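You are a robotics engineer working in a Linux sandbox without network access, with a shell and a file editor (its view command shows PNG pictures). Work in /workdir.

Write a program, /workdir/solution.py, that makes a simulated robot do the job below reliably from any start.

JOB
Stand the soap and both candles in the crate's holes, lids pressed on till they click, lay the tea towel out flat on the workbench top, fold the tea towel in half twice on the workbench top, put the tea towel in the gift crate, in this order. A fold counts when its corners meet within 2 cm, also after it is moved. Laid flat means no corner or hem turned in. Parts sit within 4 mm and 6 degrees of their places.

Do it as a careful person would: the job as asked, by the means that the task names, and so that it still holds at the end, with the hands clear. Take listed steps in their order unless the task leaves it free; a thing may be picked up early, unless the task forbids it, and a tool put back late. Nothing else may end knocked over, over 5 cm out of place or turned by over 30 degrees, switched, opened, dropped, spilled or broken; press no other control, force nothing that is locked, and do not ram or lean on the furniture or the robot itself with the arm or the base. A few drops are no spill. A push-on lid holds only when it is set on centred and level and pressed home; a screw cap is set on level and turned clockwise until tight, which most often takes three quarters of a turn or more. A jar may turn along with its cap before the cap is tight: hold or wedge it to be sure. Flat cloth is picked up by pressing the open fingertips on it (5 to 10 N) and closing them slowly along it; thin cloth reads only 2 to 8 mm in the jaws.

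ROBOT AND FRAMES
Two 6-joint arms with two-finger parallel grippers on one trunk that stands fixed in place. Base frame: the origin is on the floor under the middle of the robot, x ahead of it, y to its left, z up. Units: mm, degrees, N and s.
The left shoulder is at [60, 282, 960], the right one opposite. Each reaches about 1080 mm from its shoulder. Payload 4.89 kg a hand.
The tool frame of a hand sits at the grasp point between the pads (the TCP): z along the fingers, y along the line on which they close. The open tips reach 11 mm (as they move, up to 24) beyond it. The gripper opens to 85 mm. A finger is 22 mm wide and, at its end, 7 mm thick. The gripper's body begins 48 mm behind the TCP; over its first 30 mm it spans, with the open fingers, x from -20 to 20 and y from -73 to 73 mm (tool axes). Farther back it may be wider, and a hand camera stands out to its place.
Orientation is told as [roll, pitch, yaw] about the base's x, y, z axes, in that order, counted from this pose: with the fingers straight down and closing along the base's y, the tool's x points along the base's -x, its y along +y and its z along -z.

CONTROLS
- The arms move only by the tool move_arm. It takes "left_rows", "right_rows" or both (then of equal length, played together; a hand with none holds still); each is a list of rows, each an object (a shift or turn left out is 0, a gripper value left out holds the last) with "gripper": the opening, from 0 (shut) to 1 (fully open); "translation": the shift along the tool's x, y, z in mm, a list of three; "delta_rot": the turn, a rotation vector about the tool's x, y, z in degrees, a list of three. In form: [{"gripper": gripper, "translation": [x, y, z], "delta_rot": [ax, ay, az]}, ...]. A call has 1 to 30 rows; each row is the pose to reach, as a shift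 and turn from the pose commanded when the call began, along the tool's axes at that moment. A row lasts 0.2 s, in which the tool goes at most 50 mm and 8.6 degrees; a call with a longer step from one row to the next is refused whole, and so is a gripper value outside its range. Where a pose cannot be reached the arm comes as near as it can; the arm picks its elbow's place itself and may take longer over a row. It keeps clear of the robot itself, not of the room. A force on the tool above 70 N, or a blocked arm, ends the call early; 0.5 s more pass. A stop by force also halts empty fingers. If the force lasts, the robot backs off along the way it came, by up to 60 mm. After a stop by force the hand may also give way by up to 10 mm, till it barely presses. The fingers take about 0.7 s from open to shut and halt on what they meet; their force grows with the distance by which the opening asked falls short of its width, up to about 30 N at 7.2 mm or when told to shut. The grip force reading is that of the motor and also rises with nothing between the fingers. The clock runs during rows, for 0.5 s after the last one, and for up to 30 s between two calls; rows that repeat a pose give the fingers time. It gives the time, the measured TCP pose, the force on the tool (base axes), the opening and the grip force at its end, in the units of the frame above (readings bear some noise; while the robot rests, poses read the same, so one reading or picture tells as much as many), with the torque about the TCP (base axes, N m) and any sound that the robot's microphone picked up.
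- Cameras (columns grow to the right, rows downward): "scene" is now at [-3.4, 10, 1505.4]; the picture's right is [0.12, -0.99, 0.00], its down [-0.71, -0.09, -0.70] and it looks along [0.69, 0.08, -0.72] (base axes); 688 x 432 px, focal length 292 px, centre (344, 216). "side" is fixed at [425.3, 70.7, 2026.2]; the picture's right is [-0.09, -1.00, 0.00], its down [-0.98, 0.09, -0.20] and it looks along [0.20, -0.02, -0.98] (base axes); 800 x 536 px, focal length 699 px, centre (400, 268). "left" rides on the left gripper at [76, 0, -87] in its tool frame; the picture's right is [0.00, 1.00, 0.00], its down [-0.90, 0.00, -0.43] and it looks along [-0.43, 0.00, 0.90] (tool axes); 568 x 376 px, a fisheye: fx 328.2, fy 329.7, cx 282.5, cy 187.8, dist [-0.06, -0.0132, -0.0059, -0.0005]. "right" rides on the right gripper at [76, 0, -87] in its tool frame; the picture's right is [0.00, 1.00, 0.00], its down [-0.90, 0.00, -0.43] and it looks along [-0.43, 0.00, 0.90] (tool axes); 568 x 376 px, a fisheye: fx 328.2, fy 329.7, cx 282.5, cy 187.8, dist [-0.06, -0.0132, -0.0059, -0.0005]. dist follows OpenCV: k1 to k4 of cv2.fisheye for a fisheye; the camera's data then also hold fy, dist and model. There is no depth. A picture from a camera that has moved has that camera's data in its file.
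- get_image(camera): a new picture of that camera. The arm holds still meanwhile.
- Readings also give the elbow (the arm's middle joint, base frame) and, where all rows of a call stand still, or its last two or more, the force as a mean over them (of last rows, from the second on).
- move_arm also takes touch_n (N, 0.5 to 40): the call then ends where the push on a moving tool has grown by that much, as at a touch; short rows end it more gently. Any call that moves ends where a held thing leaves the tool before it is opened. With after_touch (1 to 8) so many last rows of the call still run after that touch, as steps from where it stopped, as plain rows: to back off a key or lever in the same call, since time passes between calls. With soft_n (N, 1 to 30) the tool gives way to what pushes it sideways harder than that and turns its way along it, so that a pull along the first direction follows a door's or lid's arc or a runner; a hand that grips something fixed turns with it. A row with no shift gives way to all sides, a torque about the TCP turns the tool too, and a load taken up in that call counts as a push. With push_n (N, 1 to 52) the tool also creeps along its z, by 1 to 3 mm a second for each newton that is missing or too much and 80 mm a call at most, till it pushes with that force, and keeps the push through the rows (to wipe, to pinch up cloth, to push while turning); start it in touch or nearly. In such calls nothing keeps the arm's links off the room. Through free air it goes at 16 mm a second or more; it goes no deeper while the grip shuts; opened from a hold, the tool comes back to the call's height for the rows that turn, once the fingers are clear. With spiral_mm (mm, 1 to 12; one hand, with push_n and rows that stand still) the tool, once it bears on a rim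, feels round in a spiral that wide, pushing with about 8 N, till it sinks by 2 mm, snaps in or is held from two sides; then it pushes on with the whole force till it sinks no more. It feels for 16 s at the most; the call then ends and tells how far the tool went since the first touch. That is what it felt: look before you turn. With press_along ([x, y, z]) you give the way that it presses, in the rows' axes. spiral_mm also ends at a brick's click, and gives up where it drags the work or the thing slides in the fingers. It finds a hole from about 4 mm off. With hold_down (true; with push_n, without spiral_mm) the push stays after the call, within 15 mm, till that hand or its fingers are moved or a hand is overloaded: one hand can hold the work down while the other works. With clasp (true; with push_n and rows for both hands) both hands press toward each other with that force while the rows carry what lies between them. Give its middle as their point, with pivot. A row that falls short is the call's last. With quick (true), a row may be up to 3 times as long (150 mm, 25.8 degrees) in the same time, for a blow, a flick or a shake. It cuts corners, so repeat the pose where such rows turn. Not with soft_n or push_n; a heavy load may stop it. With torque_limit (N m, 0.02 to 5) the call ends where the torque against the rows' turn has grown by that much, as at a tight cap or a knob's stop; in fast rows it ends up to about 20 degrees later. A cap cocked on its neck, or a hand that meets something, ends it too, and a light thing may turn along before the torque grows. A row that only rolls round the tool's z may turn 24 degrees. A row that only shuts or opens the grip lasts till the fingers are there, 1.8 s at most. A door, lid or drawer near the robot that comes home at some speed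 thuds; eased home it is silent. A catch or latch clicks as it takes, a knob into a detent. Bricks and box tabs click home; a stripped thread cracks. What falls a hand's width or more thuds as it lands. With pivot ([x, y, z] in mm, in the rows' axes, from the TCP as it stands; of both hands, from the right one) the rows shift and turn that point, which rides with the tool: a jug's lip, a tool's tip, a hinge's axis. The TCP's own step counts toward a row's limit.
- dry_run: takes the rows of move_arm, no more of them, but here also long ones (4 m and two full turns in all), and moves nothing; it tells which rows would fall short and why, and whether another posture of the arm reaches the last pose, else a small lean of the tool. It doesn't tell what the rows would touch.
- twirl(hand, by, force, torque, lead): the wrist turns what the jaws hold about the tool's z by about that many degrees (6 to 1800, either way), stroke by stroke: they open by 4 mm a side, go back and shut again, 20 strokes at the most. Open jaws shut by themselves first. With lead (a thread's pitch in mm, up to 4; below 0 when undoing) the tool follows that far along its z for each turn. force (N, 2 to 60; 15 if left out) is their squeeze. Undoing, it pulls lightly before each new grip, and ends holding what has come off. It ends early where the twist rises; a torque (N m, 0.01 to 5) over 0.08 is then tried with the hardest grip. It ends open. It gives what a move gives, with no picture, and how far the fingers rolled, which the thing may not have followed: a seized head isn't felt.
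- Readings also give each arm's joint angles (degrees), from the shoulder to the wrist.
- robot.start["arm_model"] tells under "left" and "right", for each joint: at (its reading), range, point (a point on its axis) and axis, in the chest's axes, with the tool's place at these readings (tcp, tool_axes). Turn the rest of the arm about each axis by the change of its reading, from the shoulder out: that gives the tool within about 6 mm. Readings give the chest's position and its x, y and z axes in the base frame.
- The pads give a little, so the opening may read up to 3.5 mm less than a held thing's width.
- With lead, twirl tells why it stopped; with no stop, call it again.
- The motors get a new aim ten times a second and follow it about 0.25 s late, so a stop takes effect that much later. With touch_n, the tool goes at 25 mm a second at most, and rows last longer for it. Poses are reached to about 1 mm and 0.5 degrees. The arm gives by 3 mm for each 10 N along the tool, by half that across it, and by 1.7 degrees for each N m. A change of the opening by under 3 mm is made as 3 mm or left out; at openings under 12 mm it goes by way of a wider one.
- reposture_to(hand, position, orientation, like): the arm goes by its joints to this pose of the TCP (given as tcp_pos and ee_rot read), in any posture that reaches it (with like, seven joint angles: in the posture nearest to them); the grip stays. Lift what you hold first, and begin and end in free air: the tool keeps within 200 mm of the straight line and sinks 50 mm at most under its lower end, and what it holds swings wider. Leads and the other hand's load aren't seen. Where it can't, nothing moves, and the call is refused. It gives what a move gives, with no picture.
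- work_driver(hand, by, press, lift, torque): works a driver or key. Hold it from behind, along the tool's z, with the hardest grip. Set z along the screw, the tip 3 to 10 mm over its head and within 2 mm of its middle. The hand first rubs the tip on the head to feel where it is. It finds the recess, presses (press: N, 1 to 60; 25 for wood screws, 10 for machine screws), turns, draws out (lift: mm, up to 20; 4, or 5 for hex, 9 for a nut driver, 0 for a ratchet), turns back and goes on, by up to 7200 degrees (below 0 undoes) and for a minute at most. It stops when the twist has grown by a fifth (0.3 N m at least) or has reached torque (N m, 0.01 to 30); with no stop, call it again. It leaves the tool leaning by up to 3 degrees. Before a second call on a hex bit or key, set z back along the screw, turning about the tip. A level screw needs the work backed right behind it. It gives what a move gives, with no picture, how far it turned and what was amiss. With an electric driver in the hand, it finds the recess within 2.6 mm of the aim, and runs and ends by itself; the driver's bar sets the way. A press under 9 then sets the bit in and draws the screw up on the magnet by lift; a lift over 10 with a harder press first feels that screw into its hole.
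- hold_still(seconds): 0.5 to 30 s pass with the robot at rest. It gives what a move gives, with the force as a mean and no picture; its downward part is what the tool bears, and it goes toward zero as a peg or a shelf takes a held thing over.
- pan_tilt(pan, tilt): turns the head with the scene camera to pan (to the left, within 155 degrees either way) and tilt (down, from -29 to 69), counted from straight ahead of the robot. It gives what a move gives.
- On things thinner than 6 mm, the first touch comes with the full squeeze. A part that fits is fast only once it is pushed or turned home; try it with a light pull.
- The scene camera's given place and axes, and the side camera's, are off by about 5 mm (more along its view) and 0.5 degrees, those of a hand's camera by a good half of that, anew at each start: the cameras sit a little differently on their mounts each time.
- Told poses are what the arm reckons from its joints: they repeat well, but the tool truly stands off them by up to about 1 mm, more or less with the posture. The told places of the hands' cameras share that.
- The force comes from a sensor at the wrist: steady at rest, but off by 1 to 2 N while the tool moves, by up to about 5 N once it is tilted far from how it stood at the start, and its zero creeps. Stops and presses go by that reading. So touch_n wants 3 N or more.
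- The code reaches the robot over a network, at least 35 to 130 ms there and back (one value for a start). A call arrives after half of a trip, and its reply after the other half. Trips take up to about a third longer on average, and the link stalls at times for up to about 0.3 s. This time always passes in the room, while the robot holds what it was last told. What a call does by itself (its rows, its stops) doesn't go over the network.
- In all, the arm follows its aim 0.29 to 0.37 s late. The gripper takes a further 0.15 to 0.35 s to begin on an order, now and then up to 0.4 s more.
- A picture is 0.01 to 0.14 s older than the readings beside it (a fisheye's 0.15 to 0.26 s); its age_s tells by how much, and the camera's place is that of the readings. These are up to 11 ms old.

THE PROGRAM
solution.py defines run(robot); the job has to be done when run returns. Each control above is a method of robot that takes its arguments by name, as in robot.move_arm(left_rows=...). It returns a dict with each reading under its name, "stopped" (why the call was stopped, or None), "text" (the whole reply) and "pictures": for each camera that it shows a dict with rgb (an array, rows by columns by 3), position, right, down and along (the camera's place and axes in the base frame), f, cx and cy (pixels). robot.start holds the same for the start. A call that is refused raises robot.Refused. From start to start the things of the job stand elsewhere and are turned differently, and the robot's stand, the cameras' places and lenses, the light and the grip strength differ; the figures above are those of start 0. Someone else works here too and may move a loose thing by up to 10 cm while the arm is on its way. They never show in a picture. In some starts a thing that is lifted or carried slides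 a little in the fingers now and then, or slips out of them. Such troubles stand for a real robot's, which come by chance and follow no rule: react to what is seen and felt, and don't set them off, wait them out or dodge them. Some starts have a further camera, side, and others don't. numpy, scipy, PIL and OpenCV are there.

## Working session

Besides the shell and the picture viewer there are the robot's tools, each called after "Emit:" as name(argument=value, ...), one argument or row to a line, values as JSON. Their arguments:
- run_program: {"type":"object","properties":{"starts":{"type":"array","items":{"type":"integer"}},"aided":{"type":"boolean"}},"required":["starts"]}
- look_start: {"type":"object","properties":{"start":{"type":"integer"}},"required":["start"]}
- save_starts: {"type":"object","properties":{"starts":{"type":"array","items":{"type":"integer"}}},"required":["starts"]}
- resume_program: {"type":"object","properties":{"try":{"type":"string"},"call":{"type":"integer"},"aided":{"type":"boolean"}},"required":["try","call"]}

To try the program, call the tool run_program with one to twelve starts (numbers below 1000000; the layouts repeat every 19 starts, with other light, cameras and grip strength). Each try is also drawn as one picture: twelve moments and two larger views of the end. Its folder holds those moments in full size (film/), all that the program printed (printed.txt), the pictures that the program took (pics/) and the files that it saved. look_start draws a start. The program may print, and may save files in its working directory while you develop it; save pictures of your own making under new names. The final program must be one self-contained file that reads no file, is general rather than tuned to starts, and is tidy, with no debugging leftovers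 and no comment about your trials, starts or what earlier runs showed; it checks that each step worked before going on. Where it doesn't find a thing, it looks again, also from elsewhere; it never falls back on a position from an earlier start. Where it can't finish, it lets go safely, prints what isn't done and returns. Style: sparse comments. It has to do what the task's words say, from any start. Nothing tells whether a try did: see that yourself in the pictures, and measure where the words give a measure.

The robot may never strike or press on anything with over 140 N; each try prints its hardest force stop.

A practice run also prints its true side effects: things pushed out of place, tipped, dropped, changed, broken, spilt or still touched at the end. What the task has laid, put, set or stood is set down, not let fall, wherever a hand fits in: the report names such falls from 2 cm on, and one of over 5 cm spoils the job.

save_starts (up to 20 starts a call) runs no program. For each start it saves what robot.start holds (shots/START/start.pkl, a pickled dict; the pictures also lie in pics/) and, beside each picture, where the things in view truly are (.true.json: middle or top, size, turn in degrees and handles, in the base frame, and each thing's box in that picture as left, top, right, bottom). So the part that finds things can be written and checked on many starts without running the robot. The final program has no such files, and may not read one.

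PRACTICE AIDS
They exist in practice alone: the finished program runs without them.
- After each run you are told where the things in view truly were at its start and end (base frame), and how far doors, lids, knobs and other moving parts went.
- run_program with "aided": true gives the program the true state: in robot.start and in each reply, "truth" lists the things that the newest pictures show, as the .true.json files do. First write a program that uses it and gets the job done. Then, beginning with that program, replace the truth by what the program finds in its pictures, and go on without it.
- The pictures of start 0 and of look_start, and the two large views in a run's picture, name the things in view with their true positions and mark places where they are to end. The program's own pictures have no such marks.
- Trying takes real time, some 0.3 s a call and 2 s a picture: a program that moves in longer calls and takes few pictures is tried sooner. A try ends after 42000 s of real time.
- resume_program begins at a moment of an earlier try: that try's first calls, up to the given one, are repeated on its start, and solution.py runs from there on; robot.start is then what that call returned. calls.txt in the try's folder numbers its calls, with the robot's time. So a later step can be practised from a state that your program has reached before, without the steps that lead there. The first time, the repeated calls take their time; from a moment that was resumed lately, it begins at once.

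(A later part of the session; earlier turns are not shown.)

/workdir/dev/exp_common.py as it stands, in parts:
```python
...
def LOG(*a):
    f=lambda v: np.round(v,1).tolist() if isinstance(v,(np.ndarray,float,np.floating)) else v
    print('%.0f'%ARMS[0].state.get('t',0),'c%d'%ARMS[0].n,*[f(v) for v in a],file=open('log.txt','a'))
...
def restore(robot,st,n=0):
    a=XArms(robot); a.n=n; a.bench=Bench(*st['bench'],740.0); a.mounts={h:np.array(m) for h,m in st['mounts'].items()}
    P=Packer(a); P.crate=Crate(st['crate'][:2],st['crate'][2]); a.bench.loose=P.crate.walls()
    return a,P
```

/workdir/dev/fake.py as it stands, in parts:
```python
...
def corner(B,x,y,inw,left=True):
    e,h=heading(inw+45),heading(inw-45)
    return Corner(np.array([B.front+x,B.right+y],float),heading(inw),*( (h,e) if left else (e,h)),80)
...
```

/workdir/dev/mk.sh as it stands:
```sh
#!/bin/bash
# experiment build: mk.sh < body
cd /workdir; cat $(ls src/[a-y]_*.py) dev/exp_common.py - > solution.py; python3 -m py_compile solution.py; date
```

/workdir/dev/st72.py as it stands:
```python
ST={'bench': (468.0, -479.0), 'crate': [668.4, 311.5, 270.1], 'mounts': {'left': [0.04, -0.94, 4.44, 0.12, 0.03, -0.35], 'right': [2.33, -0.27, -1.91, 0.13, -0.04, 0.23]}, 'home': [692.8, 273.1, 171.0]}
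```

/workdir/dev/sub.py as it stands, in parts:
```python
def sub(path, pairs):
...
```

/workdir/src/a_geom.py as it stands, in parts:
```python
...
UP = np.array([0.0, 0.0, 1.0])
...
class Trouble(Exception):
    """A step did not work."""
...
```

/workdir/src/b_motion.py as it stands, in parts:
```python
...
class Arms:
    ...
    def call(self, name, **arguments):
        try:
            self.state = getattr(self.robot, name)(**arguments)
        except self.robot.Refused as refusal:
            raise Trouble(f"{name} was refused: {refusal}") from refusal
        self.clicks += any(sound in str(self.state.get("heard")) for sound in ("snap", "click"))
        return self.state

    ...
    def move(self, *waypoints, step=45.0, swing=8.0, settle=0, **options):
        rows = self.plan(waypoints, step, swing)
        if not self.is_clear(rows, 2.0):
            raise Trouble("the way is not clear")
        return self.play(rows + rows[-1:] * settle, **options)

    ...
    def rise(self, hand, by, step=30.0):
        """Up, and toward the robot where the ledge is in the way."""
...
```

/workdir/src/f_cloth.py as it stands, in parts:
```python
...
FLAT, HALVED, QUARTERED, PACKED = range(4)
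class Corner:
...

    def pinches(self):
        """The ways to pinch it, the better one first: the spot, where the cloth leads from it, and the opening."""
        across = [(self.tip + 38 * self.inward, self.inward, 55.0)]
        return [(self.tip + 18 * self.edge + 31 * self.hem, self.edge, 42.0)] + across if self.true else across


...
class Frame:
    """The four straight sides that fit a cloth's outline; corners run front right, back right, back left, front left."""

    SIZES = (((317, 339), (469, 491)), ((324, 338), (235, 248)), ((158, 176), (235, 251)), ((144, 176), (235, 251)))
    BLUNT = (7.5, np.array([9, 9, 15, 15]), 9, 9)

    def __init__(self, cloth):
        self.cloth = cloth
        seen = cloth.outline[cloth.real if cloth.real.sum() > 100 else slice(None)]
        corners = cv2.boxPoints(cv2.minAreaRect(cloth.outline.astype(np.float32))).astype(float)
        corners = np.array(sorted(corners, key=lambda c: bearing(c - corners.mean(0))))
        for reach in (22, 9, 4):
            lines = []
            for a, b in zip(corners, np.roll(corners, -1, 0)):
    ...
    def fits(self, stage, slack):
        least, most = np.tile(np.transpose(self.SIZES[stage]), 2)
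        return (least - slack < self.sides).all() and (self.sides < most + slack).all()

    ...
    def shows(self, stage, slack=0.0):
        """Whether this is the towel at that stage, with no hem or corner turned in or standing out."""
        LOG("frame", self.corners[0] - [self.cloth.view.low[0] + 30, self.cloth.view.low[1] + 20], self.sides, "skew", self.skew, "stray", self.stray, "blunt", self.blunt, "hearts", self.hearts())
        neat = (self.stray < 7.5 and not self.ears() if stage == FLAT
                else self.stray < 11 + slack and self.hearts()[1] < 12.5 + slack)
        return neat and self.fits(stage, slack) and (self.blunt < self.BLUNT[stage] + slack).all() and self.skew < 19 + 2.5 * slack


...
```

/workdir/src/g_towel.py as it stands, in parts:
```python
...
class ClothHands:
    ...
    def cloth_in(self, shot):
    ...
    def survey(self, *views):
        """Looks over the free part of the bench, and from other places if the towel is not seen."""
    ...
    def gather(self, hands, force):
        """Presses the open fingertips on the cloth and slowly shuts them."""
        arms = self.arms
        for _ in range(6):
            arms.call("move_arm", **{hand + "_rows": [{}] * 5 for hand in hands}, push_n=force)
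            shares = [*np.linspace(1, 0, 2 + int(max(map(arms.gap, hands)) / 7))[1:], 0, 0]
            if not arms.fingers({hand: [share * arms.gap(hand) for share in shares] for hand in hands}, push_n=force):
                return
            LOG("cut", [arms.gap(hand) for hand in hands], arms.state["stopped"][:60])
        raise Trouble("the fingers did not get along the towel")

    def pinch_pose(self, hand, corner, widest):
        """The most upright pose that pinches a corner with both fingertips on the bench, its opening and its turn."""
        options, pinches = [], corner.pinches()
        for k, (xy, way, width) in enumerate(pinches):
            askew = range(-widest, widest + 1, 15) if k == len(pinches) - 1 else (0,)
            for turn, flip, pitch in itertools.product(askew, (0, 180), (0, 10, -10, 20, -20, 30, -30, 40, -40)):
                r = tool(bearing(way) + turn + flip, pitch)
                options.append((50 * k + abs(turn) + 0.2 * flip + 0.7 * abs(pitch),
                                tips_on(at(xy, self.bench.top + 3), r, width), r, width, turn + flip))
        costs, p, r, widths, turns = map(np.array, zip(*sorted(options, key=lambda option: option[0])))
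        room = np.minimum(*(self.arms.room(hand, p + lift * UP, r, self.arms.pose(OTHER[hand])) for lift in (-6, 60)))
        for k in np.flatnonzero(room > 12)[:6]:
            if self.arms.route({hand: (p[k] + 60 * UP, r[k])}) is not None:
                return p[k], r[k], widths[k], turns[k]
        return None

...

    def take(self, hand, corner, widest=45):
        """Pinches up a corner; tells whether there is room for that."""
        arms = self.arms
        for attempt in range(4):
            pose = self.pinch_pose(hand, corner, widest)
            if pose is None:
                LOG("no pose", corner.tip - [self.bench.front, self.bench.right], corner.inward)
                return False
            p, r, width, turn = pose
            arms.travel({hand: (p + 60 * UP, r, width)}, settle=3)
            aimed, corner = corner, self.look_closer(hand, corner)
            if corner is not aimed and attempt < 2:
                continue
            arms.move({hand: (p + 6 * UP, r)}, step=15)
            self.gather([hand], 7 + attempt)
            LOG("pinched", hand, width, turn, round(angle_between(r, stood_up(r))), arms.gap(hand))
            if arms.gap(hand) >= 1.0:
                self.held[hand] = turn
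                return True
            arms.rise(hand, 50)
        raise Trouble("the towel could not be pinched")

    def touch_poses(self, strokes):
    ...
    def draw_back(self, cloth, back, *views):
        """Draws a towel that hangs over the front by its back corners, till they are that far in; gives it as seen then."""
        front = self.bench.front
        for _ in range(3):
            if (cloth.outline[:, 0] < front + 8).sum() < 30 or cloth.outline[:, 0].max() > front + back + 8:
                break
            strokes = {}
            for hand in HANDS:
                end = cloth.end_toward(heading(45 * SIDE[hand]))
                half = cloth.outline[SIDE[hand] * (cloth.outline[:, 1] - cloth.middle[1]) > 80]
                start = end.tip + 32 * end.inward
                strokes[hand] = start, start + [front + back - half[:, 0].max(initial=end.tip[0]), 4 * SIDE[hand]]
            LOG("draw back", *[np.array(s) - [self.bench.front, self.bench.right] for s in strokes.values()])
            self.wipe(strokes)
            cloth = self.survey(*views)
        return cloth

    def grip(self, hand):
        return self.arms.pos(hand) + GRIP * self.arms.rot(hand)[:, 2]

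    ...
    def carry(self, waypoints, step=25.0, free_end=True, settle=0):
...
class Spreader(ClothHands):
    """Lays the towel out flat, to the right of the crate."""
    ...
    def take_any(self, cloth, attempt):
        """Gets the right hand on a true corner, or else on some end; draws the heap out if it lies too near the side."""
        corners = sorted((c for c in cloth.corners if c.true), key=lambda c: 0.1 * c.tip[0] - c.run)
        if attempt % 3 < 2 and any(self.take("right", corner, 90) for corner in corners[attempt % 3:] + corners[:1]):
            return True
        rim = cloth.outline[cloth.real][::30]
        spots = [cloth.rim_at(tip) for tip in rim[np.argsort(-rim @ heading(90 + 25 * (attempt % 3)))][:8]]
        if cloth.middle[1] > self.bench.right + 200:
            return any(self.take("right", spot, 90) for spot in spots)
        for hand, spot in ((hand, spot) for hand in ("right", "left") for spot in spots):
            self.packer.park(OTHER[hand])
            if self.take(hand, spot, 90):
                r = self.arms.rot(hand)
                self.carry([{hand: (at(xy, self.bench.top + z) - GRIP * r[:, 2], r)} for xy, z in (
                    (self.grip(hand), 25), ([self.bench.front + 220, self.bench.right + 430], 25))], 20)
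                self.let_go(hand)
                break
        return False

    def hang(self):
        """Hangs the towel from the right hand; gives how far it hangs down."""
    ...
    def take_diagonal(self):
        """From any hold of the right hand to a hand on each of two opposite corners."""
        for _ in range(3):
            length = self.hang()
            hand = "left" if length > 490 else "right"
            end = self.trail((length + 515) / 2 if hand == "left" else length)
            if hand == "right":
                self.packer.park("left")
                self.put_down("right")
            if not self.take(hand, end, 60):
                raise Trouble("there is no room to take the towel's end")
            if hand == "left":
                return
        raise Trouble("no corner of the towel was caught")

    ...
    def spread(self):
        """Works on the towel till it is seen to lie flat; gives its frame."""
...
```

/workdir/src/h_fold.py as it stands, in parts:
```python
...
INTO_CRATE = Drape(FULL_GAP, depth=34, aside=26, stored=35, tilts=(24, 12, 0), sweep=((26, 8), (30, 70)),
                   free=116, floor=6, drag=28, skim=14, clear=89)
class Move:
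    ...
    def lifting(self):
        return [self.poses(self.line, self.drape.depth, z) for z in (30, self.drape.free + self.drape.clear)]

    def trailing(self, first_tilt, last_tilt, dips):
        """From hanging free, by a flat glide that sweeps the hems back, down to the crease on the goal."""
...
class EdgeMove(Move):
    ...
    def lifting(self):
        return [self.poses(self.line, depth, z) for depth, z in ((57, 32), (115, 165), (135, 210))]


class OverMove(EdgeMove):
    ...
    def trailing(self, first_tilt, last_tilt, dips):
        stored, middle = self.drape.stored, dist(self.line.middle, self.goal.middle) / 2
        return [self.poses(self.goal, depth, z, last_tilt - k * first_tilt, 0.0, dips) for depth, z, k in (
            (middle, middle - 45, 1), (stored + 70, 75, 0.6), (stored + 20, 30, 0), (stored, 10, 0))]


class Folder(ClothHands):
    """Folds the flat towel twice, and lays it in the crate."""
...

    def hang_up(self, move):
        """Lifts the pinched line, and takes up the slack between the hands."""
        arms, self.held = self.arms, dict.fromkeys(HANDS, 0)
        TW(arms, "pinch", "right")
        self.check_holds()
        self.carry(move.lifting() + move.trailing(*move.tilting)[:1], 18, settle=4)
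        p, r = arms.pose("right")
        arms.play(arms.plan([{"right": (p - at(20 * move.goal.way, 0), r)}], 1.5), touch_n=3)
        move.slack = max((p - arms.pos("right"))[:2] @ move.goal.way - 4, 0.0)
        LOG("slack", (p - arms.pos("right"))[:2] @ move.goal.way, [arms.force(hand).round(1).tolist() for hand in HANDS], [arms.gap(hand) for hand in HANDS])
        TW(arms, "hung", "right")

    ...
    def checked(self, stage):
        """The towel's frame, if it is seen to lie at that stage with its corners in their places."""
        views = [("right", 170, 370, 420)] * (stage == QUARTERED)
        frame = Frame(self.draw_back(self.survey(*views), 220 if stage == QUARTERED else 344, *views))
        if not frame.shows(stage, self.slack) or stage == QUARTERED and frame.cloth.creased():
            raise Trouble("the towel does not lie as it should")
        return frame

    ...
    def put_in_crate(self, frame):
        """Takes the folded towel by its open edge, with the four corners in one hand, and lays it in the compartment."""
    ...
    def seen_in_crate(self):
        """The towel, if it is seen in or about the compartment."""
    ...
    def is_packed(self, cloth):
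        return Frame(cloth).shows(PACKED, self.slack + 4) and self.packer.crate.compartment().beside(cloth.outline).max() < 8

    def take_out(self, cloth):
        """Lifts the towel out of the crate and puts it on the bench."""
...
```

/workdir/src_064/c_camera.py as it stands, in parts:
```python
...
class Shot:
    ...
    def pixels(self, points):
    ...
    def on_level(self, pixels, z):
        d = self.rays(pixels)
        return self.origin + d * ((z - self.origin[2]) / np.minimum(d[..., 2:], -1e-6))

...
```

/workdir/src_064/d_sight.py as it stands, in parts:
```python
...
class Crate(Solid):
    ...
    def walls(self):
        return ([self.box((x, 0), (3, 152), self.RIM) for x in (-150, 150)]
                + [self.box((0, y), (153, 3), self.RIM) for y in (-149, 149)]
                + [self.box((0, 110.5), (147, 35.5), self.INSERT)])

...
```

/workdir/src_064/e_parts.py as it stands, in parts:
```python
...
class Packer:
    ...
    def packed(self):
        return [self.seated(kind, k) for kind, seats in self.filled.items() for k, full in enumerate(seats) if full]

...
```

```bash
cd /workdir/dev; export PYTHONPATH=.:$PYTHONPATH; cat > ed.py <<'EOF'
from sub import sub
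sub('../src/f_cloth.py',[
('''    def pinches(self):
        """The ways to pinch it, the better one first: the spot, where the cloth leads from it, and the opening."""
        across = [(self.tip + 38 * self.inward, self.inward, 55.0)]
        return [(self.tip + 18 * self.edge + 31 * self.hem, self.edge, 42.0)] + across if self.true else across
''','''    def pinches(self, top_layer):
        """The ways to pinch it, the better one first: the spot, where the cloth leads from it, and the opening."""
        along, deep, width = (33, 45, 42.0) if top_layer else (18, 38, 55.0)
        across = [(self.tip + deep * self.inward, self.inward, width)]
        return [(self.tip + along * self.edge + 31 * self.hem, self.edge, 42.0)] + across if self.true else across
'''),
('''    SIZES = (((317, 339), (469, 491)), ((324, 338), (235, 248)), ((158, 176), (235, 251)), ((144, 176), (235, 251)))
    BLUNT = (7.5, np.array([9, 9, 15, 15]), 9, 9)
''','''    SIZES = (((317, 339), (469, 491)), ((324, 338), (235, 248)), ((158, 178), (235, 251)), ((157, 178), (231, 251)))
    BLUNT = (7.5, np.array([9, 9, 15, 15]), 9, 9)
'''),
])
sub('../src/g_towel.py',[
('def pinch_pose(self, hand, corner, widest):','def pinch_pose(self, hand, pinches, widest):'),
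('''        options, pinches = [], corner.pinches()
''','''        options = []
'''),
('''    def take(self, hand, corner, widest=45):
        """Pinches up a corner; tells whether there is room for that."""
''','''    def take(self, hand, corner, widest=45, top_layer=False):
        """Pinches up a corner, or with a lighter touch only its top layer; tells whether there is room for that."""
'''),
('self.pinch_pose(hand, corner, widest)','self.pinch_pose(hand, corner.pinches(top_layer), widest)'),
('self.gather([hand], 7 + attempt)\n            LOG("pinched", hand, width, turn,','self.gather([hand], force)\n            LOG("pinched", hand, width, turn,'),
('''        arms = self.arms
        for attempt in range(4):
''','''        arms, force = self.arms, 4 if top_layer else 7
        for attempt in range(4):
'''),
('''            arms.rise(hand, 50)
        raise Trouble("the towel could not be pinched")''','''            arms.rise(hand, 50)
            force += 1.5
        raise Trouble("the towel could not be pinched")'''),
('''        if attempt % 3 < 2 and any(self.take("right", corner, 90) for corner in corners[attempt % 3:] + corners[:1]):
''','''        folded = any(Frame(cloth).fits(stage, 20) for stage in (HALVED, QUARTERED))
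        if attempt % 3 < 2 and any(self.take("right", corner, 90, folded) for corner in corners[attempt % 3:] + corners[:1]):
'''),
('''        for _ in range(3):
            length = self.hang()
''','''        for attempt in range(4):
            length = self.hang()
'''),
('if not self.take(hand, end, 60):','if not self.take(hand, end, 60, hand == "right" and attempt > 0 and end.true):'),
])
sub('../src/h_fold.py',[
('Frame(cloth).shows(PACKED, self.slack + 4)','Frame(cloth).shows(PACKED, self.slack)'),
('''        self.carry(move.lifting() + move.trailing(*move.tilting)[:1], 18, settle=4)
''','''        self.carry(move.lifting(), 18)
        if move.drape is INTO_CRATE:
            self.check_layers(move.drape.free + 47)
        self.carry(move.trailing(*move.tilting)[:1], 18, settle=4)
'''),
('''    def hang_up(self, move):
''','''    def check_layers(self, length):
        """Makes sure that no layer has dropped from the hands and hangs down farther than that."""
        self.arms.call("hold_still", seconds=1.5)
        shot = self.arms.shot("scene")
        limit = shot.on_level(shot.pixels(self.grip("right") - length * UP), self.bench.top)[0]
        cloth = self.cloth_in(shot)
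        LOG("layers", cloth and cloth.points[:, 0].min() - limit)
        if cloth and (cloth.points[:, 0] < limit).sum() > 20:
            raise Trouble("a layer of the towel hangs loose")

    def hang_up(self, move):
'''),
])
EOF
python3 ed.py; cd ..; grep -n "hung\|slack\|TW" runs/065_start67/log.txt | tail -12; tail -30 runs/065_start72/log.txt | cut -c1-220; cat dev/f2.py | head -80
```

```text
257:1715 c718 slack 9.6 [[0.8, -2.1, 1.0], [-0.3, 1.7, -0.6]] [2.9, 2.4]
258:1715 c719 TW hung [[127, 259, 148], [128, 258, 140], [297, 256, 3], [296, 255, 4]] 0.3 148.0
259:1719 c721 TW down [[263, 263, 38], [264, 262, 30], [302, 255, 2], [303, 255, 5]] 0.3 38.0
260:1735 c727 TW survey [[302, 255, 7], [285, 257, 11], [302, 256, 2], [303, 255, 5]] 0.3 18.0
264:1765 c739 TW survey [[46, 487, 6], [61, 485, 11], [45, 487, 2], [44, 487, 5]] 0.3 17.0
268:1783 c748 TW survey [[-32, 488, -17], [-27, 485, -2], [-22, 487, -27], [-24, 487, -27]] 0.2 15.0
274:1810 c760 TW stood [[12, 475, 54], [25, 473, 44], [-30, 484, -20], [-2, 479, 22]] 0.2 54.0
275:1811 c762 TW pinch [[28, 477, 52], [29, 474, 51], [-38, 482, -5], [16, 479, 20]] 0.2 55.0
276:1825 c765 slack 12.6 [[0.5, -2.2, -0.3], [-0.2, 1.1, -0.1]] [4.0, 10.4]
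277:1825 c766 TW hung [[243, 904, 243], [245, 901, 244], [219, 766, 31], [250, 907, 209]] 0.1 246.0
278:1831 c768 TW down [[91, 905, 52], [93, 902, 54], [215, 816, 7], [105, 907, 21]] 0.2 58.0
279:1847 c776 TW packed [[70, 907, 28], [74, 908, 33], [216, 817, 7], [79, 906, 7]] 0.2 33.0
1707 c709 edges 1148 0.8
1720 c713 TW stood [[7, 278, 39], [10, 274, 44], [296, 252, 7], [277, 268, 1]] 0.5 44.0
1722 c715 TW pinch [[21, 273, 35], [24, 269, 41], [296, 252, 7], [277, 268, 1]] 0.5 41.0
1728 c717 slack 7.7 [[0.1, -2.5, -0.5], [0.2, 2.3, 0.5]] [2.4, 2.4]
1728 c718 TW hung [[127, 265, 143], [127, 261, 150], [296, 252, 8], [277, 268, 1]] 0.3 151.0
1733 c720 TW down [[265, 269, 35], [265, 265, 43], [308, 269, 18], [292, 280, 0]] 0.2 43.0
1748 c726 TW survey [[302, 262, 10], [316, 263, 12], [311, 258, 6], [291, 274, 1]] 0.3 17.0
1748 c726 frame [145.2, 242.5] [173.5, 235.9, 166.2, 240.4] skew 3.0 stray 5.3 blunt [7.4, 2.2, 0.2, 3.8] hearts [7.2, 7.2, inf, inf]
1748 c726 creased 5.800000190734863
1751 c728 edges 540 1.0
1779 c738 TW survey [[57, 481, 9], [43, 481, 11], [48, 486, 6], [67, 469, 1]] 0.3 17.0
1779 c738 frame [41.5, 247.8] [163.9, 239.1, 170.2, 238.5] skew 0.1 stray 4.9 blunt [0.8, 1.4, 6.5, 3.1] hearts [6.3, 6.4, inf, inf]
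1779 c738 creased 6.599999904632568
1790 c742 wiped [[1.7, -0.4, 4.5], [0.7, 1.0, 3.9]] [[1.0, -1.0, 5.0], [2.0, 0.0, 4.0]]
1796 c747 TW survey [[-24, 483, 1], [-38, 483, -7], [-31, 487, -10], [-9, 477, -12]] 0.3 12.0
1796 c747 edge [0.4, 3.8] 88.9 3.0
1796 c747 bring [0.0, 0.0]
1802 c750 slide [-0.0, -0.1] 0.0
1802 c750 line 90 (0, 0) (0, 0) (24, 24, (0, 0))
1809 c755 edges 622 0.9
1823 c759 TW stood [[14, 479, 41], [19, 473, 49], [11, 478, 43], [-3, 466, 21]] 0.2 55.0
1824 c761 TW pinch [[27, 481, 43], [30, 475, 53], [24, 480, 45], [15, 467, 21]] 0.2 54.0
1837 c764 slack 5.2 [[0.4, -4.0, 0.5], [0.0, 2.2, 0.5]] [4.0, 3.6]
1837 c765 TW hung [[255, 897, 232], [251, 892, 241], [253, 896, 230], [263, 883, 207]] 0.1 244.0
1843 c767 TW down [[112, 899, 46], [107, 894, 55], [109, 898, 44], [119, 885, 21]] 0.2 57.0
1858 c775 TW packed [[95, 901, 13], [82, 896, 16], [88, 899, 9], [108, 884, 7]] 0.3 26.0
1858 c775 frame [83.3, 79.8] [153.6, 241.7, 172.9, 231.3] skew 6.7 stray 7.0 blunt [3.3, 2.4, 8.7, 5.1] hearts [4.0, 8.5, inf, inf]
1862 c778 slide [24.3, -38.2] -99.0
1882 c783 slid [-2.9, -0.9, 0.5] 6.0
1889 c787 slide [0.1, 5.7] 1.5
from fake import *
import traceback,time
class FF:
    def __init__(s,B,x0,y0,dx,dy):
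        o=np.array([B.front+x0,B.right+y0]); s.corners=o+np.array([[0,0],[dx,0],[dx,dy],[0,dy]]); s.cloth=type('C',(),dict(print_middle=lambda c:[0,1],middle=[0,0],edges_in=lambda c,e:np.ones(9,bool)))(); s.sides=np.array([dx,dy,dx,dy],float)
    yaw=Frame.yaw
    middle=Frame.middle
    def shows(s,*a): return True
    def edges_in(s,e): return np.ones(9,bool)
def step(name,f,out,a):
    a.least=1e9; t=time.time()
    try: f(); out.append('%s %.0f(%.0fs)'%(name,a.least,time.time()-t))
    except Exception as e: out.append('%s FAIL %s @%s'%(name,str(e)[:30],' '.join('%s:%d'%(q.name,q.lineno) for q in traceback.extract_tb(e.__traceback__)[2:-1])))
which=sys.argv[2].split(',') if len(sys.argv)>2 else os.environ.get('STEPS','edge,lay,wipe,f1,f2,crate').split(',')
for s in range(int(sys.argv[1]),19,2):
    B=true_bench(s); a=FA(B); P=Packer(a); P.crate=true_crate(s); P.filled={k:[True]*len(v) for k,v in P.filled.items()}
    P.left_limit=lambda:B.right+986
    home=P.crate; pend=[]; out=[]; g['LOG']=lambda *v:None
    def lac():
        if pend: P.crate=pend.pop()
        assert a.look('left',at(P.crate.xy,766),330,0); B.loose=P.crate.walls()+P.packed(); return type('S',(),{'hand':'left'})
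    real=P.slide_crate
    def slide(goal,w): pend[:]=[goal,P.crate]; real(goal,w); pend.clear()
    P.slide_crate=slide; P.look_at_crate=lac; B.loose=P.crate.walls()+P.packed()
    of=a.fingers
    def fing(gaps,**o):
        of(gaps,**o)
        if pend and gaps.get('left')==[0.0]*3: a.state['left_finger_gap']=6
    a.fingers=fing
    step('room',lambda:(P.park('right'),P.make_room(640)),out,a)
    S=Spreader(a,P); F=Folder(a,P); logs=[]
    g['LOG']=lambda *v:logs.append(v)
    le=S.left_end()-B.right; y0=le-300-239
    cs=[Corner(np.array([B.front+16,B.right+y0]),heading(45),heading(0),heading(90)),Corner(np.array([B.front+16,B.right+y0+478]),heading(-45),heading(0),heading(-90))]
    FC.view=type('V',(),dict(x=np.full(9000,B.front+215),y=np.full(9000,B.right+le-300))); FC.mask=FC.seen=np.ones(9000,bool); FC.corner_near=lambda s,xy,w:min(s.corners,key=lambda c:dist(c.tip,xy))
    S.cloth_in=lambda sh:FC(cs)
    FC.reaches_back=lambda *a:False
    if 'trail' in which:
        for turn in (0,180):
            e=Corner(np.array([B.front+175,B.right+270]),heading(-90)); FC.end_toward=lambda s,w,n:e
            S.held={'right':turn}; P.park('left'); a.put('right',*S.holding('right',[B.front+175,B.right+330,800],90,0)); S.look_closer=lambda h,c:c
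            S.carry([{'right':S.holding('right',[B.front+175,B.right+330,z],90,40)} for z in (980,1310)],30)
            step('trail',lambda:S.trail(515),out,a)
            step('take',lambda:S.take('left',e,60) or 1/0,out,a); S.held.clear()
            for h in HANDS: a.put(h,np.array([B.front-70,SIDE[h]*330,1060.]),tool())
    if 'edge' in which:
        step('survey',lambda:S.survey(),out,a)
        step('edge',lambda:S.take_long_edge(*cs),out,a)
        a.taut=[464,464]
        step('lay',lambda:S.lay(S.stretch()),out,a); S.held.clear()
    if 'over' in which:
        step('edge',lambda:S.take_long_edge(*cs),out,a)
        a.taut=[464,464]
        step('over',lambda:S.turn_over(S.stretch()),out,a); S.held.clear()
        bf=FF(B,16,y0,326,478); bf.blunt=np.full(4,28.); bf.ears=lambda:{0,1,2,3}; g['Frame']=lambda c:c
        n0=len(logs); T0=Trouble.__init__; tr=[]
        Trouble.__init__=lambda s,*m:(tr.append(m),T0(s,*m))[1]
        step('brush',lambda:S.brush(bf),out,a); Trouble.__init__=T0; out.append(str(len(tr)))
    if 'wipe' in which:
        step('wipe',lambda:(S.survey(),S.wipe({h:(np.array([B.front+225,B.right+y]),np.array([B.front+320,B.right+y])) for h,y in(('right',y0+23),('left',y0+455))})),out,a)
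    fr=FF(B,16,y0,326,478); F.cloth_in=lambda sh:fr; F.draw_back=lambda c,*a:c; fr.cloth.creased=lambda:False; g['Frame']=lambda c:c
    F.checked=lambda k:FF(B,130,300,168,239)
    if 'f1' in which: step('f1',lambda:(F.survey(),F.fold_once(fr)),out,a); F.held.clear()
    ys=[v for v in logs if v[0]=='line']
    Y=float(os.environ.get('Y',500))
    fr=FF(B,14,Y-239,330,239)
    ow=F.wipe
    def wp(st):
        ow(st); fr.corners=fr.corners+np.mean([e-s for s,e in st.values()],0)
    F.wipe=wp
    if 'f2' in which: step('f2',lambda:(F.survey(),F.fold_again(fr)),out,a); F.held.clear()
    yy=max(Y-120+B.right,F.handy_y())-B.right
    fr=FF(B,130,yy-120,168,239)
    if 'turn' in which: step('turn',lambda:(F.survey(('right',170,370,420)),F.turn_round(fr)),out,a)
    if os.environ.get('T'): fr=FF(B,41,F.handy_y()-B.right-120,168,239)
    if 'crate' in which: step('crate',lambda:(F.survey(('right',170,370,420)),F.put_in_crate(fr),P.park('right'),P.park('left')),out,a)
    if 'out' in which:
        room=P.crate.compartment(); cl=type('C',(),{})(); cl.mask=np.ones((70,70),bool); cl.points=np.tile(room.xy,(700,1))
        F.look_closer=lambda h,c:c
        step('out',lambda:(P.look_at_crate(),a.look('left',at(room.xy,746),360,gap=0.) or 1/0,F.take_out(cl)),out,a)
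```

```bash
cd /workdir; cat > /tmp/body.py <<'EOF'
@guarded
def run(robot):
    global TIME_LIMIT
    a,P=restore(robot,ST,247)
    P.filled={k:[True]*len(v) for k,v in P.filled.items()}
    a.bench.loose=P.crate.walls()+P.packed()
    P.turning_spot=np.array([a.bench.front+180,280.])
    F=Folder(a,P); S=Spreader(a,P)
    fr=F.checked(QUARTERED)
    F.put_in_crate(fr)
    cl=F.seen_in_crate()
    LOG('packed',F.is_packed(cl))
    F.take_out(cl)
    TIME_LIMIT=a.state['t']+60
    try: S.spread()
    except Trouble: pass
    S.survey()
EOF
cat dev/st72.py /tmp/body.py | bash dev/mk.sh
```

```text
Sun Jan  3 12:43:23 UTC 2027
```

Emit:
resume_program(
  try="065_start72",
  call=247,
  aided=true,
)

```text
start 72: the program ran to its end; ended at 1102 s after 212 calls; force stops 0; side effects: none; picture: runs/068_start72/film.png
truly, at the start (base frame, mm): green potted candle middle [782.0, 248.0, 770.0], turned 171.0 degrees; green potted candle middle [600.0, 277.0, 770.0], turned 171.0 degrees; purple soap bar middle [695.0, 290.0, 770.0], turned 179.0 degrees; wooden candle lid middle [776.0, 348.0, 756.0], turned 171.0 degrees; wooden candle lid middle [637.0, 370.0, 756.0], turned 171.0 degrees; tea towel middle [668.0, -328.0, 765.0], its own corners [[655.0, -356.0, 741.0], [742.0, -240.0, 741.0], [620.0, -288.0, 781.0], [552.0, -434.0, 741.0]], 19% lying open; workbench top top [698.0, 110.0, 740.0], turned -90.0 degrees; gift crate top [699.0, 309.0, 746.0], turned 171.0 degrees; gift crate middle [693.0, 275.0, 756.0], turned 171.0 degrees; candle pyramid leaflet middle [901.0, 330.0, 991.0], turned -90.0 degrees; ribbon rack leaflet middle [901.0, -110.0, 991.0], turned -90.0 degrees; yellow baby t-shirt middle [728.0, 600.0, 763.0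], its own corners (two of the hem, then the upper outer ends) [[784.0, 551.0, 775.0], [632.0, 550.0, 742.0], [714.0, 696.0, 741.0], [803.0, 568.0, 767.0]], the middle of its top edge [795.0, 555.0, 742.0], 25% lying open
truly, at the end (base frame, mm): green potted candle middle [780.0, 410.0, 770.0], turned -91.0 degrees; green potted candle middle [780.0, 215.0, 770.0], turned -91.0 degrees; purple soap bar middle [781.0, 313.0, 770.0], turned -90.0 degrees; wooden candle lid middle [780.0, 410.0, 797.0], turned -90.0 degrees; wooden candle lid middle [780.0, 215.0, 797.0], turned -90.0 degrees; tea towel middle [561.0, -161.0, 747.0], its own corners [[551.0, 101.0, 745.0], [490.0, -330.0, 749.0], [590.0, -429.0, 743.0], [699.0, 33.0, 741.0]], 49% lying open; workbench top top [698.0, 110.0, 740.0], turned -90.0 degrees; gift crate top [634.0, 313.0, 746.0], turned -90.0 degrees; ribbon rack leaflet middle [901.0, -110.0, 991.0], turned -90.0 degrees; gift crate middle [669.0, 312.0, 756.0], turned -90.0 degrees
```

```bash
cd /workdir; cut -c1-200 runs/068_start72/log.txt
```

```text
556 c251 TW survey [[313, 260, 2], [304, 254, 1], [303, 263, 8], [316, 258, 4]] 0.3 26.0
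556 c251 frame [139.7, 255.7] [176.6, 240.9, 165.4, 239.4] skew 5.7 stray 6.9 blunt [4.1, 3.3, 2.1, 1.9] hearts [8.5, 9.8, inf, inf]
556 c251 creased 6.099999904632568
559 c253 edges 554 1.0
587 c263 TW survey [[43, 484, 2], [52, 490, 1], [53, 480, 8], [40, 485, 4]] 0.3 25.0
587 c263 frame [41.9, 245.5] [162.8, 237.6, 174.0, 242.7] skew 1.1 stray 4.0 blunt [1.3, 0.2, 3.0, 4.4] hearts [7.2, 8.9, inf, inf]
587 c263 creased 5.199999809265137
597 c267 wiped [[1.1, -0.6, 4.3], [1.3, 0.9, 3.5]] [[0.0, 0.0, 5.0], [2.0, 0.0, 6.0]]
604 c272 TW survey [[-31, 485, -14], [-25, 491, -9], [-28, 481, 4], [-38, 486, -8]] 0.3 13.0
604 c272 edge [0.1, 5.0] 88.3 -1.2
604 c272 bring [0.0, 0.0]
610 c275 slide [-0.6, -0.0] 0.1
610 c275 line 90 (0, 0) (0, 0) (24, 24, (0, 0))
618 c280 edges 629 1.0
632 c284 TW stood [[9, 475, 46], [3, 484, 36], [13, 474, 41], [13, 475, 52]] 0.2 52.0
634 c286 TW pinch [[25, 473, 48], [19, 482, 33], [25, 473, 42], [28, 474, 53]] 0.2 53.0
640 c289 layers 35.6
649 c291 slack 8.1 [[-0.4, -2.9, 0.2], [-0.2, 2.0, 0.1]] [4.0, 3.6]
649 c292 TW hung [[251, 889, 237], [257, 898, 222], [255, 889, 235], [249, 890, 244]] 0.1 244.0
655 c294 TW down [[107, 890, 49], [114, 899, 35], [111, 890, 47], [105, 891, 56]] 0.2 56.0
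670 c302 TW packed [[80, 893, 7], [95, 899, 7], [92, 893, 14], [78, 895, 8]] 0.3 33.0
670 c302 frame [88.3, 68.8] [152.3, 237.4, 177.5, 237.7] skew 10.3 stray 6.5 blunt [0.6, 0.0, 7.5, 3.2] hearts [6.3, 9.4, inf, inf]
670 c302 packed False
681 c307 pinched left 55.0 0 0 7.9
706 c317 TW survey [[206, 433, 3], [207, 428, 1], [133, 427, 2], [178, 436, 1]] 0.2 58.0
706 c317 frame [257.1, 278.1] [145.1, 192.5, 146.7, 204.2] skew 6.7 stray 32.5 blunt [11.1, 28.4, 13.2, 21.9] hearts [10.4, 18.4, inf, inf]
710 c319 take right [225.8, 512.8] True False [2.5, -8.2]
721 c322 pinched right 42.0 0 0 8.4
731 c325 shake 12
740 c329 TW hang [[140, 299, 359], [151, 313, 384], [141, 262, 548], [148, 267, 522]] 0.1 588.0
740 c329 end [141.0, 330.0, 276.0]
755 c333 TW trail [[145, 139, 1], [170, 111, 11], [151, 58, 154], [153, 62, 128]] 0.2 199.0
760 c335 lowest [142.1, 317.0] False 0.0
778 c340 TW trail [[126, 141, 3], [147, 124, 14], [113, 82, 157], [117, 85, 128]] 0.2 197.0
782 c342 lowest [152.2, 328.0] False 0.0
798 c346 TW trail [[199, 124, 2], [192, 106, 9], [199, 55, 158], [203, 61, 129]] 0.2 198.0
802 c348 lowest [124.7, 296.9] False 0.0
822 c356 take right [124.7, 296.9] False False [-6.2, -22.1]
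834 c359 pinched right 55.0 0 0 6.8
846 c362 shake 12
855 c366 TW hang [[215, 312, 396], [204, 319, 361], [157, 289, 268], [155, 313, 268]] 0.1 589.0
855 c366 end [153.0, 330.0, 270.0]
870 c370 TW trail [[210, 125, 13], [195, 190, 5], [179, 267, 1], [171, 275, 6]] 0.1 205.0
874 c372 lowest [169.5, 270.6] False 0.0
892 c377 TW trail [[162, 109, 5], [185, 177, 3], [175, 280, 1], [181, 285, 4]] 0.1 203.0
896 c379 lowest [127.0, 291.0] False 0.0
912 c383 TW trail [[248, 143, 18], [202, 208, 12], [178, 261, 1], [170, 267, 4]] 0.1 205.0
916 c385 lowest [167.3, 263.0] False 0.0
936 c393 take right [167.3, 263.0] False True [2.0, 2.8]
940 c395 take right [169.3, 265.8] True False [0.1, -2.8]
947 c398 pinched right 42.0 0 0 2.4
957 c401 shake 12
966 c405 TW hang [[130, 389, 123], [174, 333, 484], [214, 256, 425], [249, 381, 91]] 0.1 584.0
966 c405 end [235.0, 330.0, 64.0]
981 c409 TW trail [[135, 262, 4], [167, 133, 308], [225, 52, 252], [241, 321, 2]] 0.1 409.0
985 c411 lowest [192.8, 329.6] True 42.0
988 c413 take left [192.8, 329.6] True False [3.8, -4.0]
1000 c416 pinched left 42.0 0 0 2.9
1010 c419 span 460.5 True [[-0.0, -4.0, -0.0], [-1.0, 4.0, -0.0]] [2.9, 2.4]
1011 c420 shake 12
1017 c422 span 460.9 True [[-0.0, -4.0, 0.0], [-0.0, 4.0, -0.0]] [2.9, 2.4]
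1018 c423 shake 12
1029 c427 TW laid [[103, 549, 1], [258, 121, 20], [186, 183, 1], [327, 561, 42]] 0.5 75.0
1039 c433 apex left [106.1, 179.1]
1043 c435 take left [106.4, 544.9] True True [-0.2, -1.6]
1051 c438 pinched left 42.0 0 0 2.4
1061 c441 span 460.9 True [[-1.0, -3.0, 1.0], [-0.0, 3.0, -1.0]] [2.4, 2.4]
1062 c442 shake 12
1068 c444 span 460.8 True [[-1.0, -4.0, -0.0], [-0.0, 3.0, -1.0]] [2.4, 2.4]
1069 c445 shake 12
1077 c448 TW before [[347, 583, 275], [327, 129, 196], [350, 51, 129], [372, 511, 31]] 0.1 304.0
1086 c452 TW midlay [[-45, 584, -11], [12, 151, 1], [124, 48, 3], [230, 511, 1]] 0.7 18.0
1086 c452 open 332 [-38.0, 13.1]
1094 c455 TROUBLE the towel could not be laid flat
1101 c459 TW survey [[83, 580, 5], [22, 149, 9], [122, 50, 3], [231, 512, 1]] 0.5 32.0
```

```bash
cd /workdir; grep -h -A1 "TW packed" runs/06[458]_*/log.txt | cut -c1-170 | grep -v '^--'; python3 - <<'EOF'
import cv2,glob,numpy as np
fs=sorted(glob.glob('runs/068_start72/v2[89]*.jpg'))+glob.glob('runs/068_start72/v302*.jpg')+glob.glob('runs/065_start72/v775*.jpg')
print(fs)
im=[cv2.resize(cv2.imread(f),(760,503)) for f in fs]
while len(im)%2: im.append(im[0]*0)
cv2.imwrite('viz/m.png',np.vstack([np.hstack(im[i:i+2]) for i in range(0,len(im),2)]))
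EOF
```

```text
689 c295 TW packed [[101, 907, 8], [103, 906, 7], [103, 905, 14], [101, 907, 10]] 0.2 26.0
689 c295 frame [75.7, 80.6] [152.5, 241.0, 147.4, 241.6] skew 5.0 stray 4.2 blunt [3.7, 2.6, 1.7, 2.5] hearts [2.2, 7.6, inf, inf]
1285 c532 TW packed [[96, 901, 16], [93, 900, 9], [96, 902, 8], [103, 903, 7]] 0.2 32.0
1285 c532 frame [76.2, 84.7] [153.7, 246.1, 139.6, 232.3] skew 1.6 stray 4.1 blunt [1.2, 4.3, 3.8, 1.4] hearts [6.7, 7.2, inf, inf]
1495 c615 TW packed [[227, 67, 4], [231, 540, 9], [-14, 525, -77], [-43, 123, -58]] 0.8 19.0
1495 c615 TROUBLE the time is up
523 c252 TW packed [[320, 256, 1], [316, 254, 1], [308, 272, 10], [324, 266, 3]] 0.3 18.0
526 c255 STATE {'bench': (466.5, -480.5), 'crate': [651.9, 311.3, 269.1], 'mounts': {'left': [0.55, 0.46, 3.2, -0.27, -0.1, 0.02], 'right': [-2.76, -2.45, -1.3, 0.19, 0.0
1436 c617 TW packed [[70, 172, 1], [222, 470, 4], [86, 572, 1], [116, 134, 1]] 0.3 40.0
1436 c617 TROUBLE the time is up
666 c308 TW packed [[24, 176, 1], [88, 552, 4], [348, 562, 1], [342, 144, 10]] 0.7 41.0
669 c311 STATE {'bench': (517.5, -480.5), 'crate': [716.1, 328.7, 86.4], 'mounts': {'left': [-0.16, 1.45, -0.06, 0.17, 0.06, 0.23], 'right': [-0.77, 1.28, -1.59, -0.1, 0.
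1097 c504 TW packed [[348, 150, 1], [352, 542, 6], [26, 570, 3], [20, 132, 1]] 0.9 36.0
1101 c507 STATE {'bench': (517.5, -480.5), 'crate': [716.3, 328.7, 86.4], 'mounts': {'left': [-0.16, 1.45, -0.06, 0.17, 0.06, 0.23], 'right': [-0.77, 1.28, -1.59, -0.1, 0
1406 c653 TW packed [[344, 264, 2], [334, 268, 1], [8, 286, 1], [18, 260, 1]] 0.5 16.0
1406 c653 TROUBLE the time is up
1505 c629 TW packed [[98, 100, 4], [44, 562, 1], [270, 504, 2], [38, 128, 1]] 0.4 41.0
1505 c629 TROUBLE the time is up
528 c229 TW packed [[370, 115, 1], [354, 552, 1], [28, 555, 1], [42, 90, 1]] 1.0 22.0
532 c232 STATE {'bench': (415.5, -530.0), 'crate': [610.7, 262.4, 91.1], 'mounts': {'left': [-0.43, 2.23, 1.33, -0.11, 0.02, -0.2], 'right': [-3.38, 1.75, -4.58, 0.04, -0
858 c374 TW packed [[44, 538, 1], [50, 540, 1], [210, 399, 13], [42, 532, 2]] 0.3 38.0
862 c377 STATE {'bench': (415.5, -530.0), 'crate': [610.9, 262.2, 91.1], 'mounts': {'left': [-0.43, 2.23, 1.33, -0.11, 0.02, -0.2], 'right': [-3.38, 1.75, -4.58, 0.04, -0
1543 c647 TW packed [[312, 309, 1], [302, 301, 5], [320, 320, 2], [288, 312, 6]] 0.3 30.0
1543 c647 TROUBLE the time is up
688 c307 TW packed [[158, 908, 9], [160, 908, 7], [164, 906, 12], [156, 908, 10]] 0.3 20.0
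688 c307 frame [142.5, 82.7] [162.3, 240.7, 162.9, 236.9] skew 1.2 stray 2.8 blunt [1.3, 3.0, 1.4, 2.5] hearts [1.0, 6.7, inf, inf]
575 c266 TW packed [[306, 262, 1], [298, 260, 1], [302, 266, 7], [310, 258, 2]] 0.3 25.0
578 c269 STATE {'bench': (466.5, -477.5), 'crate': [669.6, 311.5, 268.1], 'mounts': {'left': [0.16, 0.45, -2.93, 0.13, 0.13, 0.14], 'right': [0.95, 0.56, -1.88, 0.14, -0.
869 c400 TW packed [[340, 256, 1], [340, 258, 3], [18, 262, 15], [14, 272, 1]] 0.5 21.0
872 c403 STATE {'bench': (466.5, -477.5), 'crate': [669.7, 311.7, 268.1], 'mounts': {'left': [0.16, 0.45, -2.93, 0.13, 0.13, 0.14], 'right': [0.95, 0.56, -1.88, 0.14, -0.
1506 c662 TW packed [[328, 264, 12], [320, 266, 13], [318, 258, 2], [324, 258, 9]] 0.3 20.0
1506 c662 TROUBLE the time is up
1399 c587 TW packed [[324, 270, 1], [308, 270, 9], [308, 262, 4], [290, 252, 2]] 0.3 24.0
1403 c590 STATE {'bench': (469.5, -378.5), 'crate': [672.8, 414.7, 90.9], 'mounts': {'left': [0.67, -0.08, -0.09, 0.02, 0.08, 0.08], 'right': [-2.0, -0.31, 2.78, -0.08, 0
1408 c596 TW packed [[324, 270, 1], [308, 270, 9], [308, 262, 4], [290, 252, 2]] 0.3 24.0
1408 c596 TROUBLE the time is up
689 c307 TW packed [[160, 902, 7], [159, 902, 9], [160, 902, 10], [161, 898, 15]] 0.2 31.0
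689 c307 frame [144.3, 75.1] [149.4, 243.5, 130.2, 242.1] skew 12.7 stray 4.5 blunt [5.8, 3.8, 3.7, 3.5] hearts [1.4, 4.1, inf, inf]
1177 c511 TW packed [[143, 898, 9], [155, 900, 13], [155, 898, 7], [157, 904, 8]] 0.2 28.0
1177 c511 frame [153.6, 76.8] [144.1, 244.7, 160.1, 235.5] skew 7.0 stray 4.2 blunt [0.8, 2.1, 4.9, 4.7] hearts [6.0, 7.2, inf, inf]
1526 c652 TW packed [[109, 204, 1], [171, 512, 2], [76, 592, 3], [98, 148, 1]] 0.3 49.0
1526 c652 TROUBLE the time is up
694 c306 TW packed [[92, 906, 8], [96, 908, 7], [92, 905, 12], [88, 907, 9]] 0.3 20.0
694 c306 frame [92.0, 80.4] [162.7, 241.4, 168.1, 235.1] skew 0.2 stray 2.6 blunt [0.3, 0.9, 2.2, 1.7] hearts [1.0, 11.2, inf, inf]
834 c363 TW packed [[2, 274, 4], [20, 268, 1], [344, 268, 1], [328, 260, 2]] 0.5 29.0
837 c366 STATE {'bench': (568.5, -480.5), 'crate': [755.5, 319.0, 270.5], 'mounts': {'left': [1.44, 1.22, -3.69, 0.02, 0.02, -0.07], 'right': [-1.38, 1.46, 3.6, -0.11, 0.
1327 c569 TW packed [[4, 282, 5], [22, 264, 15], [344, 268, 2], [326, 264, 8]] 0.5 15.0
1331 c572 STATE {'bench': (568.5, -480.5), 'crate': [755.3, 319.0, 270.4], 'mounts': {'left': [1.44, 1.22, -3.69, 0.02, 0.02, -0.07], 'right': [-1.38, 1.46, 3.6, -0.11, 0
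1669 c696 TW packed [[206, 558, 26], [242, 152, 1], [74, 132, 9], [62, 578, 22]] 0.5 41.0
1669 c696 TROUBLE the time is up
1426 c595 TW packed [[-21, 98, -69], [-8, 554, -71], [238, 564, 1], [237, 88, 1]] 0.8 7.0
1426 c595 TROUBLE the time is up
700 c310 TW packed [[76, 852, 22], [78, 850, 28], [82, 854, 7], [74, 852, 20]] 0.3 32.0
700 c310 frame [77.8, 79.5] [161.2, 238.0, 164.3, 236.7] skew 1.1 stray 3.8 blunt [1.2, 3.0, 1.4, 3.6] hearts [3.2, 10.0, inf, inf]
681 c303 TW packed [[81, 904, 7], [87, 904, 7], [85, 902, 17], [81, 904, 18]] 0.3 20.0
681 c303 frame [79.5, 85.3] [163.0, 239.4, 167.0, 233.9] skew 2.9 stray 2.7 blunt [2.4, 2.3, 2.8, 1.1] hearts [1.0, 9.2, inf, inf]
586 c260 TW packed [[345, 260, 1], [337, 258, 1], [10, 260, 1], [19, 256, 6]] 0.5 23.0
589 c263 STATE {'bench': (519.0, -477.5), 'crate': [704.3, 313.7, 269.6], 'mounts': {'left': [0.85, 2.07, 4.61, -0.16, -0.01, 0.04], 'right': [1.18, 3.38, -0.5, -0.21, 0.
1025 c450 TW packed [[79, 900, 8], [81, 902, 7], [79, 898, 16], [72, 904, 12]] 0.3 23.0
1025 c450 frame [78.1, 79.1] [161.8, 240.7, 169.9, 235.3] skew 3.6 stray 4.0 blunt [1.0, 1.5, 2.6, 0.4] hearts [0.0, 11.2, inf, inf]
719 c312 TW packed [[160, 899, 13], [144, 897, 9], [156, 900, 9], [160, 902, 7]] 0.3 29.0
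719 c312 frame [160.1, 75.4] [163.8, 244.3, 174.4, 233.8] skew 2.8 stray 4.4 blunt [0.7, 1.5, 3.0, 3.7] hearts [2.8, 9.9, inf, inf]
1010 c437 TW packed [[343, 265, 1], [334, 261, 1], [7, 265, 1], [18, 258, 7]] 0.5 16.0
1013 c440 STATE {'bench': (417.0, -479.0), 'crate': [605.0, 318.8, 270.1], 'mounts': {'left': [-0.41, 1.81, -0.84, -0.01, -0.08, -0.01], 'right': [1.51, 1.29, -4.67, -0.0
1847 c776 TW packed [[70, 907, 28], [74, 908, 33], [216, 817, 7], [79, 906, 7]] 0.2 33.0
1847 c776 frame [67.6, 79.2] [166.1, 242.5, 150.4, 234.8] skew 7.0 stray 5.4 blunt [1.7, 5.3, 7.2, 1.3] hearts [2.0, 4.5, inf, inf]
523 c227 TW packed [[357, 532, 3], [345, 134, 1], [20, 122, 1], [32, 554, 9]] 0.9 44.0
527 c230 STATE {'bench': (417.0, -477.5), 'crate': [618.4, 315.6, 90.7], 'mounts': {'left': [1.34, 5.08, -3.81, -0.11, -0.03, 0.02], 'right': [-0.95, -0.23, -5.21, -0.04,
861 c381 TW packed [[342, 254, 1], [325, 252, 2], [2, 278, 1], [15, 260, 1]] 0.5 24.0
864 c384 STATE {'bench': (417.0, -477.5), 'crate': [618.4, 315.6, 90.6], 'mounts': {'left': [1.34, 5.08, -3.81, -0.11, -0.03, 0.02], 'right': [-0.95, -0.23, -5.21, -0.04,
1206 c526 TW packed [[305, 254, 1], [303, 252, 2], [319, 264, 1], [304, 264, 15]] 0.3 22.0
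1210 c529 STATE {'bench': (417.0, -477.5), 'crate': [618.6, 315.5, 90.6], 'mounts': {'left': [1.34, 5.08, -3.81, -0.11, -0.03, 0.02], 'right': [-0.95, -0.23, -5.21, -0.04
1851 c772 TW packed [[-20, 110, -72], [-20, 566, -76], [239, 580, 5], [219, 124, 19]] 0.8 19.0
1855 c775 slide [11.6, -141.8] 10.6
688 c315 TW packed [[344, 268, 1], [328, 260, 1], [1, 282, 1], [20, 258, 1]] 0.5 29.0
692 c318 STATE {'bench': (417.0, -426.5), 'crate': [613.7, 365.6, 90.8], 'mounts': {'left': [0.85, 1.49, -3.02, -0.1, 0.26, -0.18], 'right': [1.6, 0.46, 0.67, -0.05, 0.23
1216 c528 TW packed [[153, 906, 8], [155, 906, 7], [158, 904, 15], [151, 906, 9]] 0.3 20.0
1216 c528 frame [143.1, 81.5] [160.7, 240.6, 165.4, 236.8] skew 2.0 stray 3.2 blunt [1.4, 2.4, 3.5, 4.2] hearts [3.2, 7.2, inf, inf]
564 c257 TW packed [[313, 260, 2], [304, 254, 1], [303, 263, 8], [316, 258, 4]] 0.3 26.0
568 c260 STATE {'bench': (468.0, -479.0), 'crate': [668.5, 311.5, 270.0], 'mounts': {'left': [0.04, -0.94, 4.44, 0.12, 0.03, -0.35], 'right': [2.33, -0.27, -1.91, 0.13, -
1858 c775 TW packed [[95, 901, 13], [82, 896, 16], [88, 899, 9], [108, 884, 7]] 0.3 26.0
1858 c775 frame [83.3, 79.8] [153.6, 241.7, 172.9, 231.3] skew 6.7 stray 7.0 blunt [3.3, 2.4, 8.7, 5.1] hearts [4.0, 8.5, inf, inf]
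734 c326 TW packed [[76, 903, 12], [70, 907, 10], [74, 909, 9], [84, 910, 7]] 0.3 23.0
734 c326 frame [84.1, 76.6] [162.0, 239.7, 168.4, 235.4] skew 0.0 stray 4.4 blunt [0.6, 1.2, 2.8, 2.7] hearts [7.2, 10.8, inf, inf]
733 c333 TW packed [[95, 905, 10], [97, 906, 14], [99, 908, 7], [94, 908, 8]] 0.3 22.0
733 c333 frame [77.4, 87.0] [161.8, 242.2, 163.6, 233.7] skew 4.8 stray 3.2 blunt [0.1, 3.8, 2.4, 2.3] hearts [4.0, 11.2, inf, inf]
670 c298 TW packed [[47, 906, 9], [56, 908, 15], [53, 906, 7], [51, 908, 8]] 0.3 21.0
670 c298 frame [36.6, 84.5] [161.5, 238.7, 167.7, 235.8] skew 0.2 stray 4.0 blunt [1.3, 2.9, 3.7, 5.2] hearts [3.0, 6.3, inf, inf]
1023 c437 TW packed [[314, 307, 5], [291, 309, 9], [308, 309, 1], [300, 299, 3]] 0.3 26.0
1027 c440 STATE {'bench': (567.0, -530.0), 'crate': [764.8, 260.7, 90.6], 'mounts': {'left': [-0.23, 3.52, 0.6, -0.24, 0.01, -0.18], 'right': [-5.09, -0.11, 3.23, 0.07, 0
2039 c793 TW packed [[75, 243, 15], [259, 179, 26], [248, 80, 22], [224, 343, 1]] 0.3 52.0
2043 c796 slide [14.4, -75.1] -13.4
670 c302 TW packed [[80, 893, 7], [95, 899, 7], [92, 893, 14], [78, 895, 8]] 0.3 33.0
670 c302 frame [88.3, 68.8] [152.3, 237.4, 177.5, 237.7] skew 10.3 stray 6.5 blunt [0.6, 0.0, 7.5, 3.2] hearts [6.3, 9.4, inf, inf]
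['runs/068_start72/v284_stood.jpg', 'runs/068_start72/v286_pinch.jpg', 'runs/068_start72/v292_hung.jpg', 'runs/068_start72/v294_down.jpg', 'runs/068_start72/v302_packed.jpg', 'runs/065_start72/v775_packed.jpg']
```

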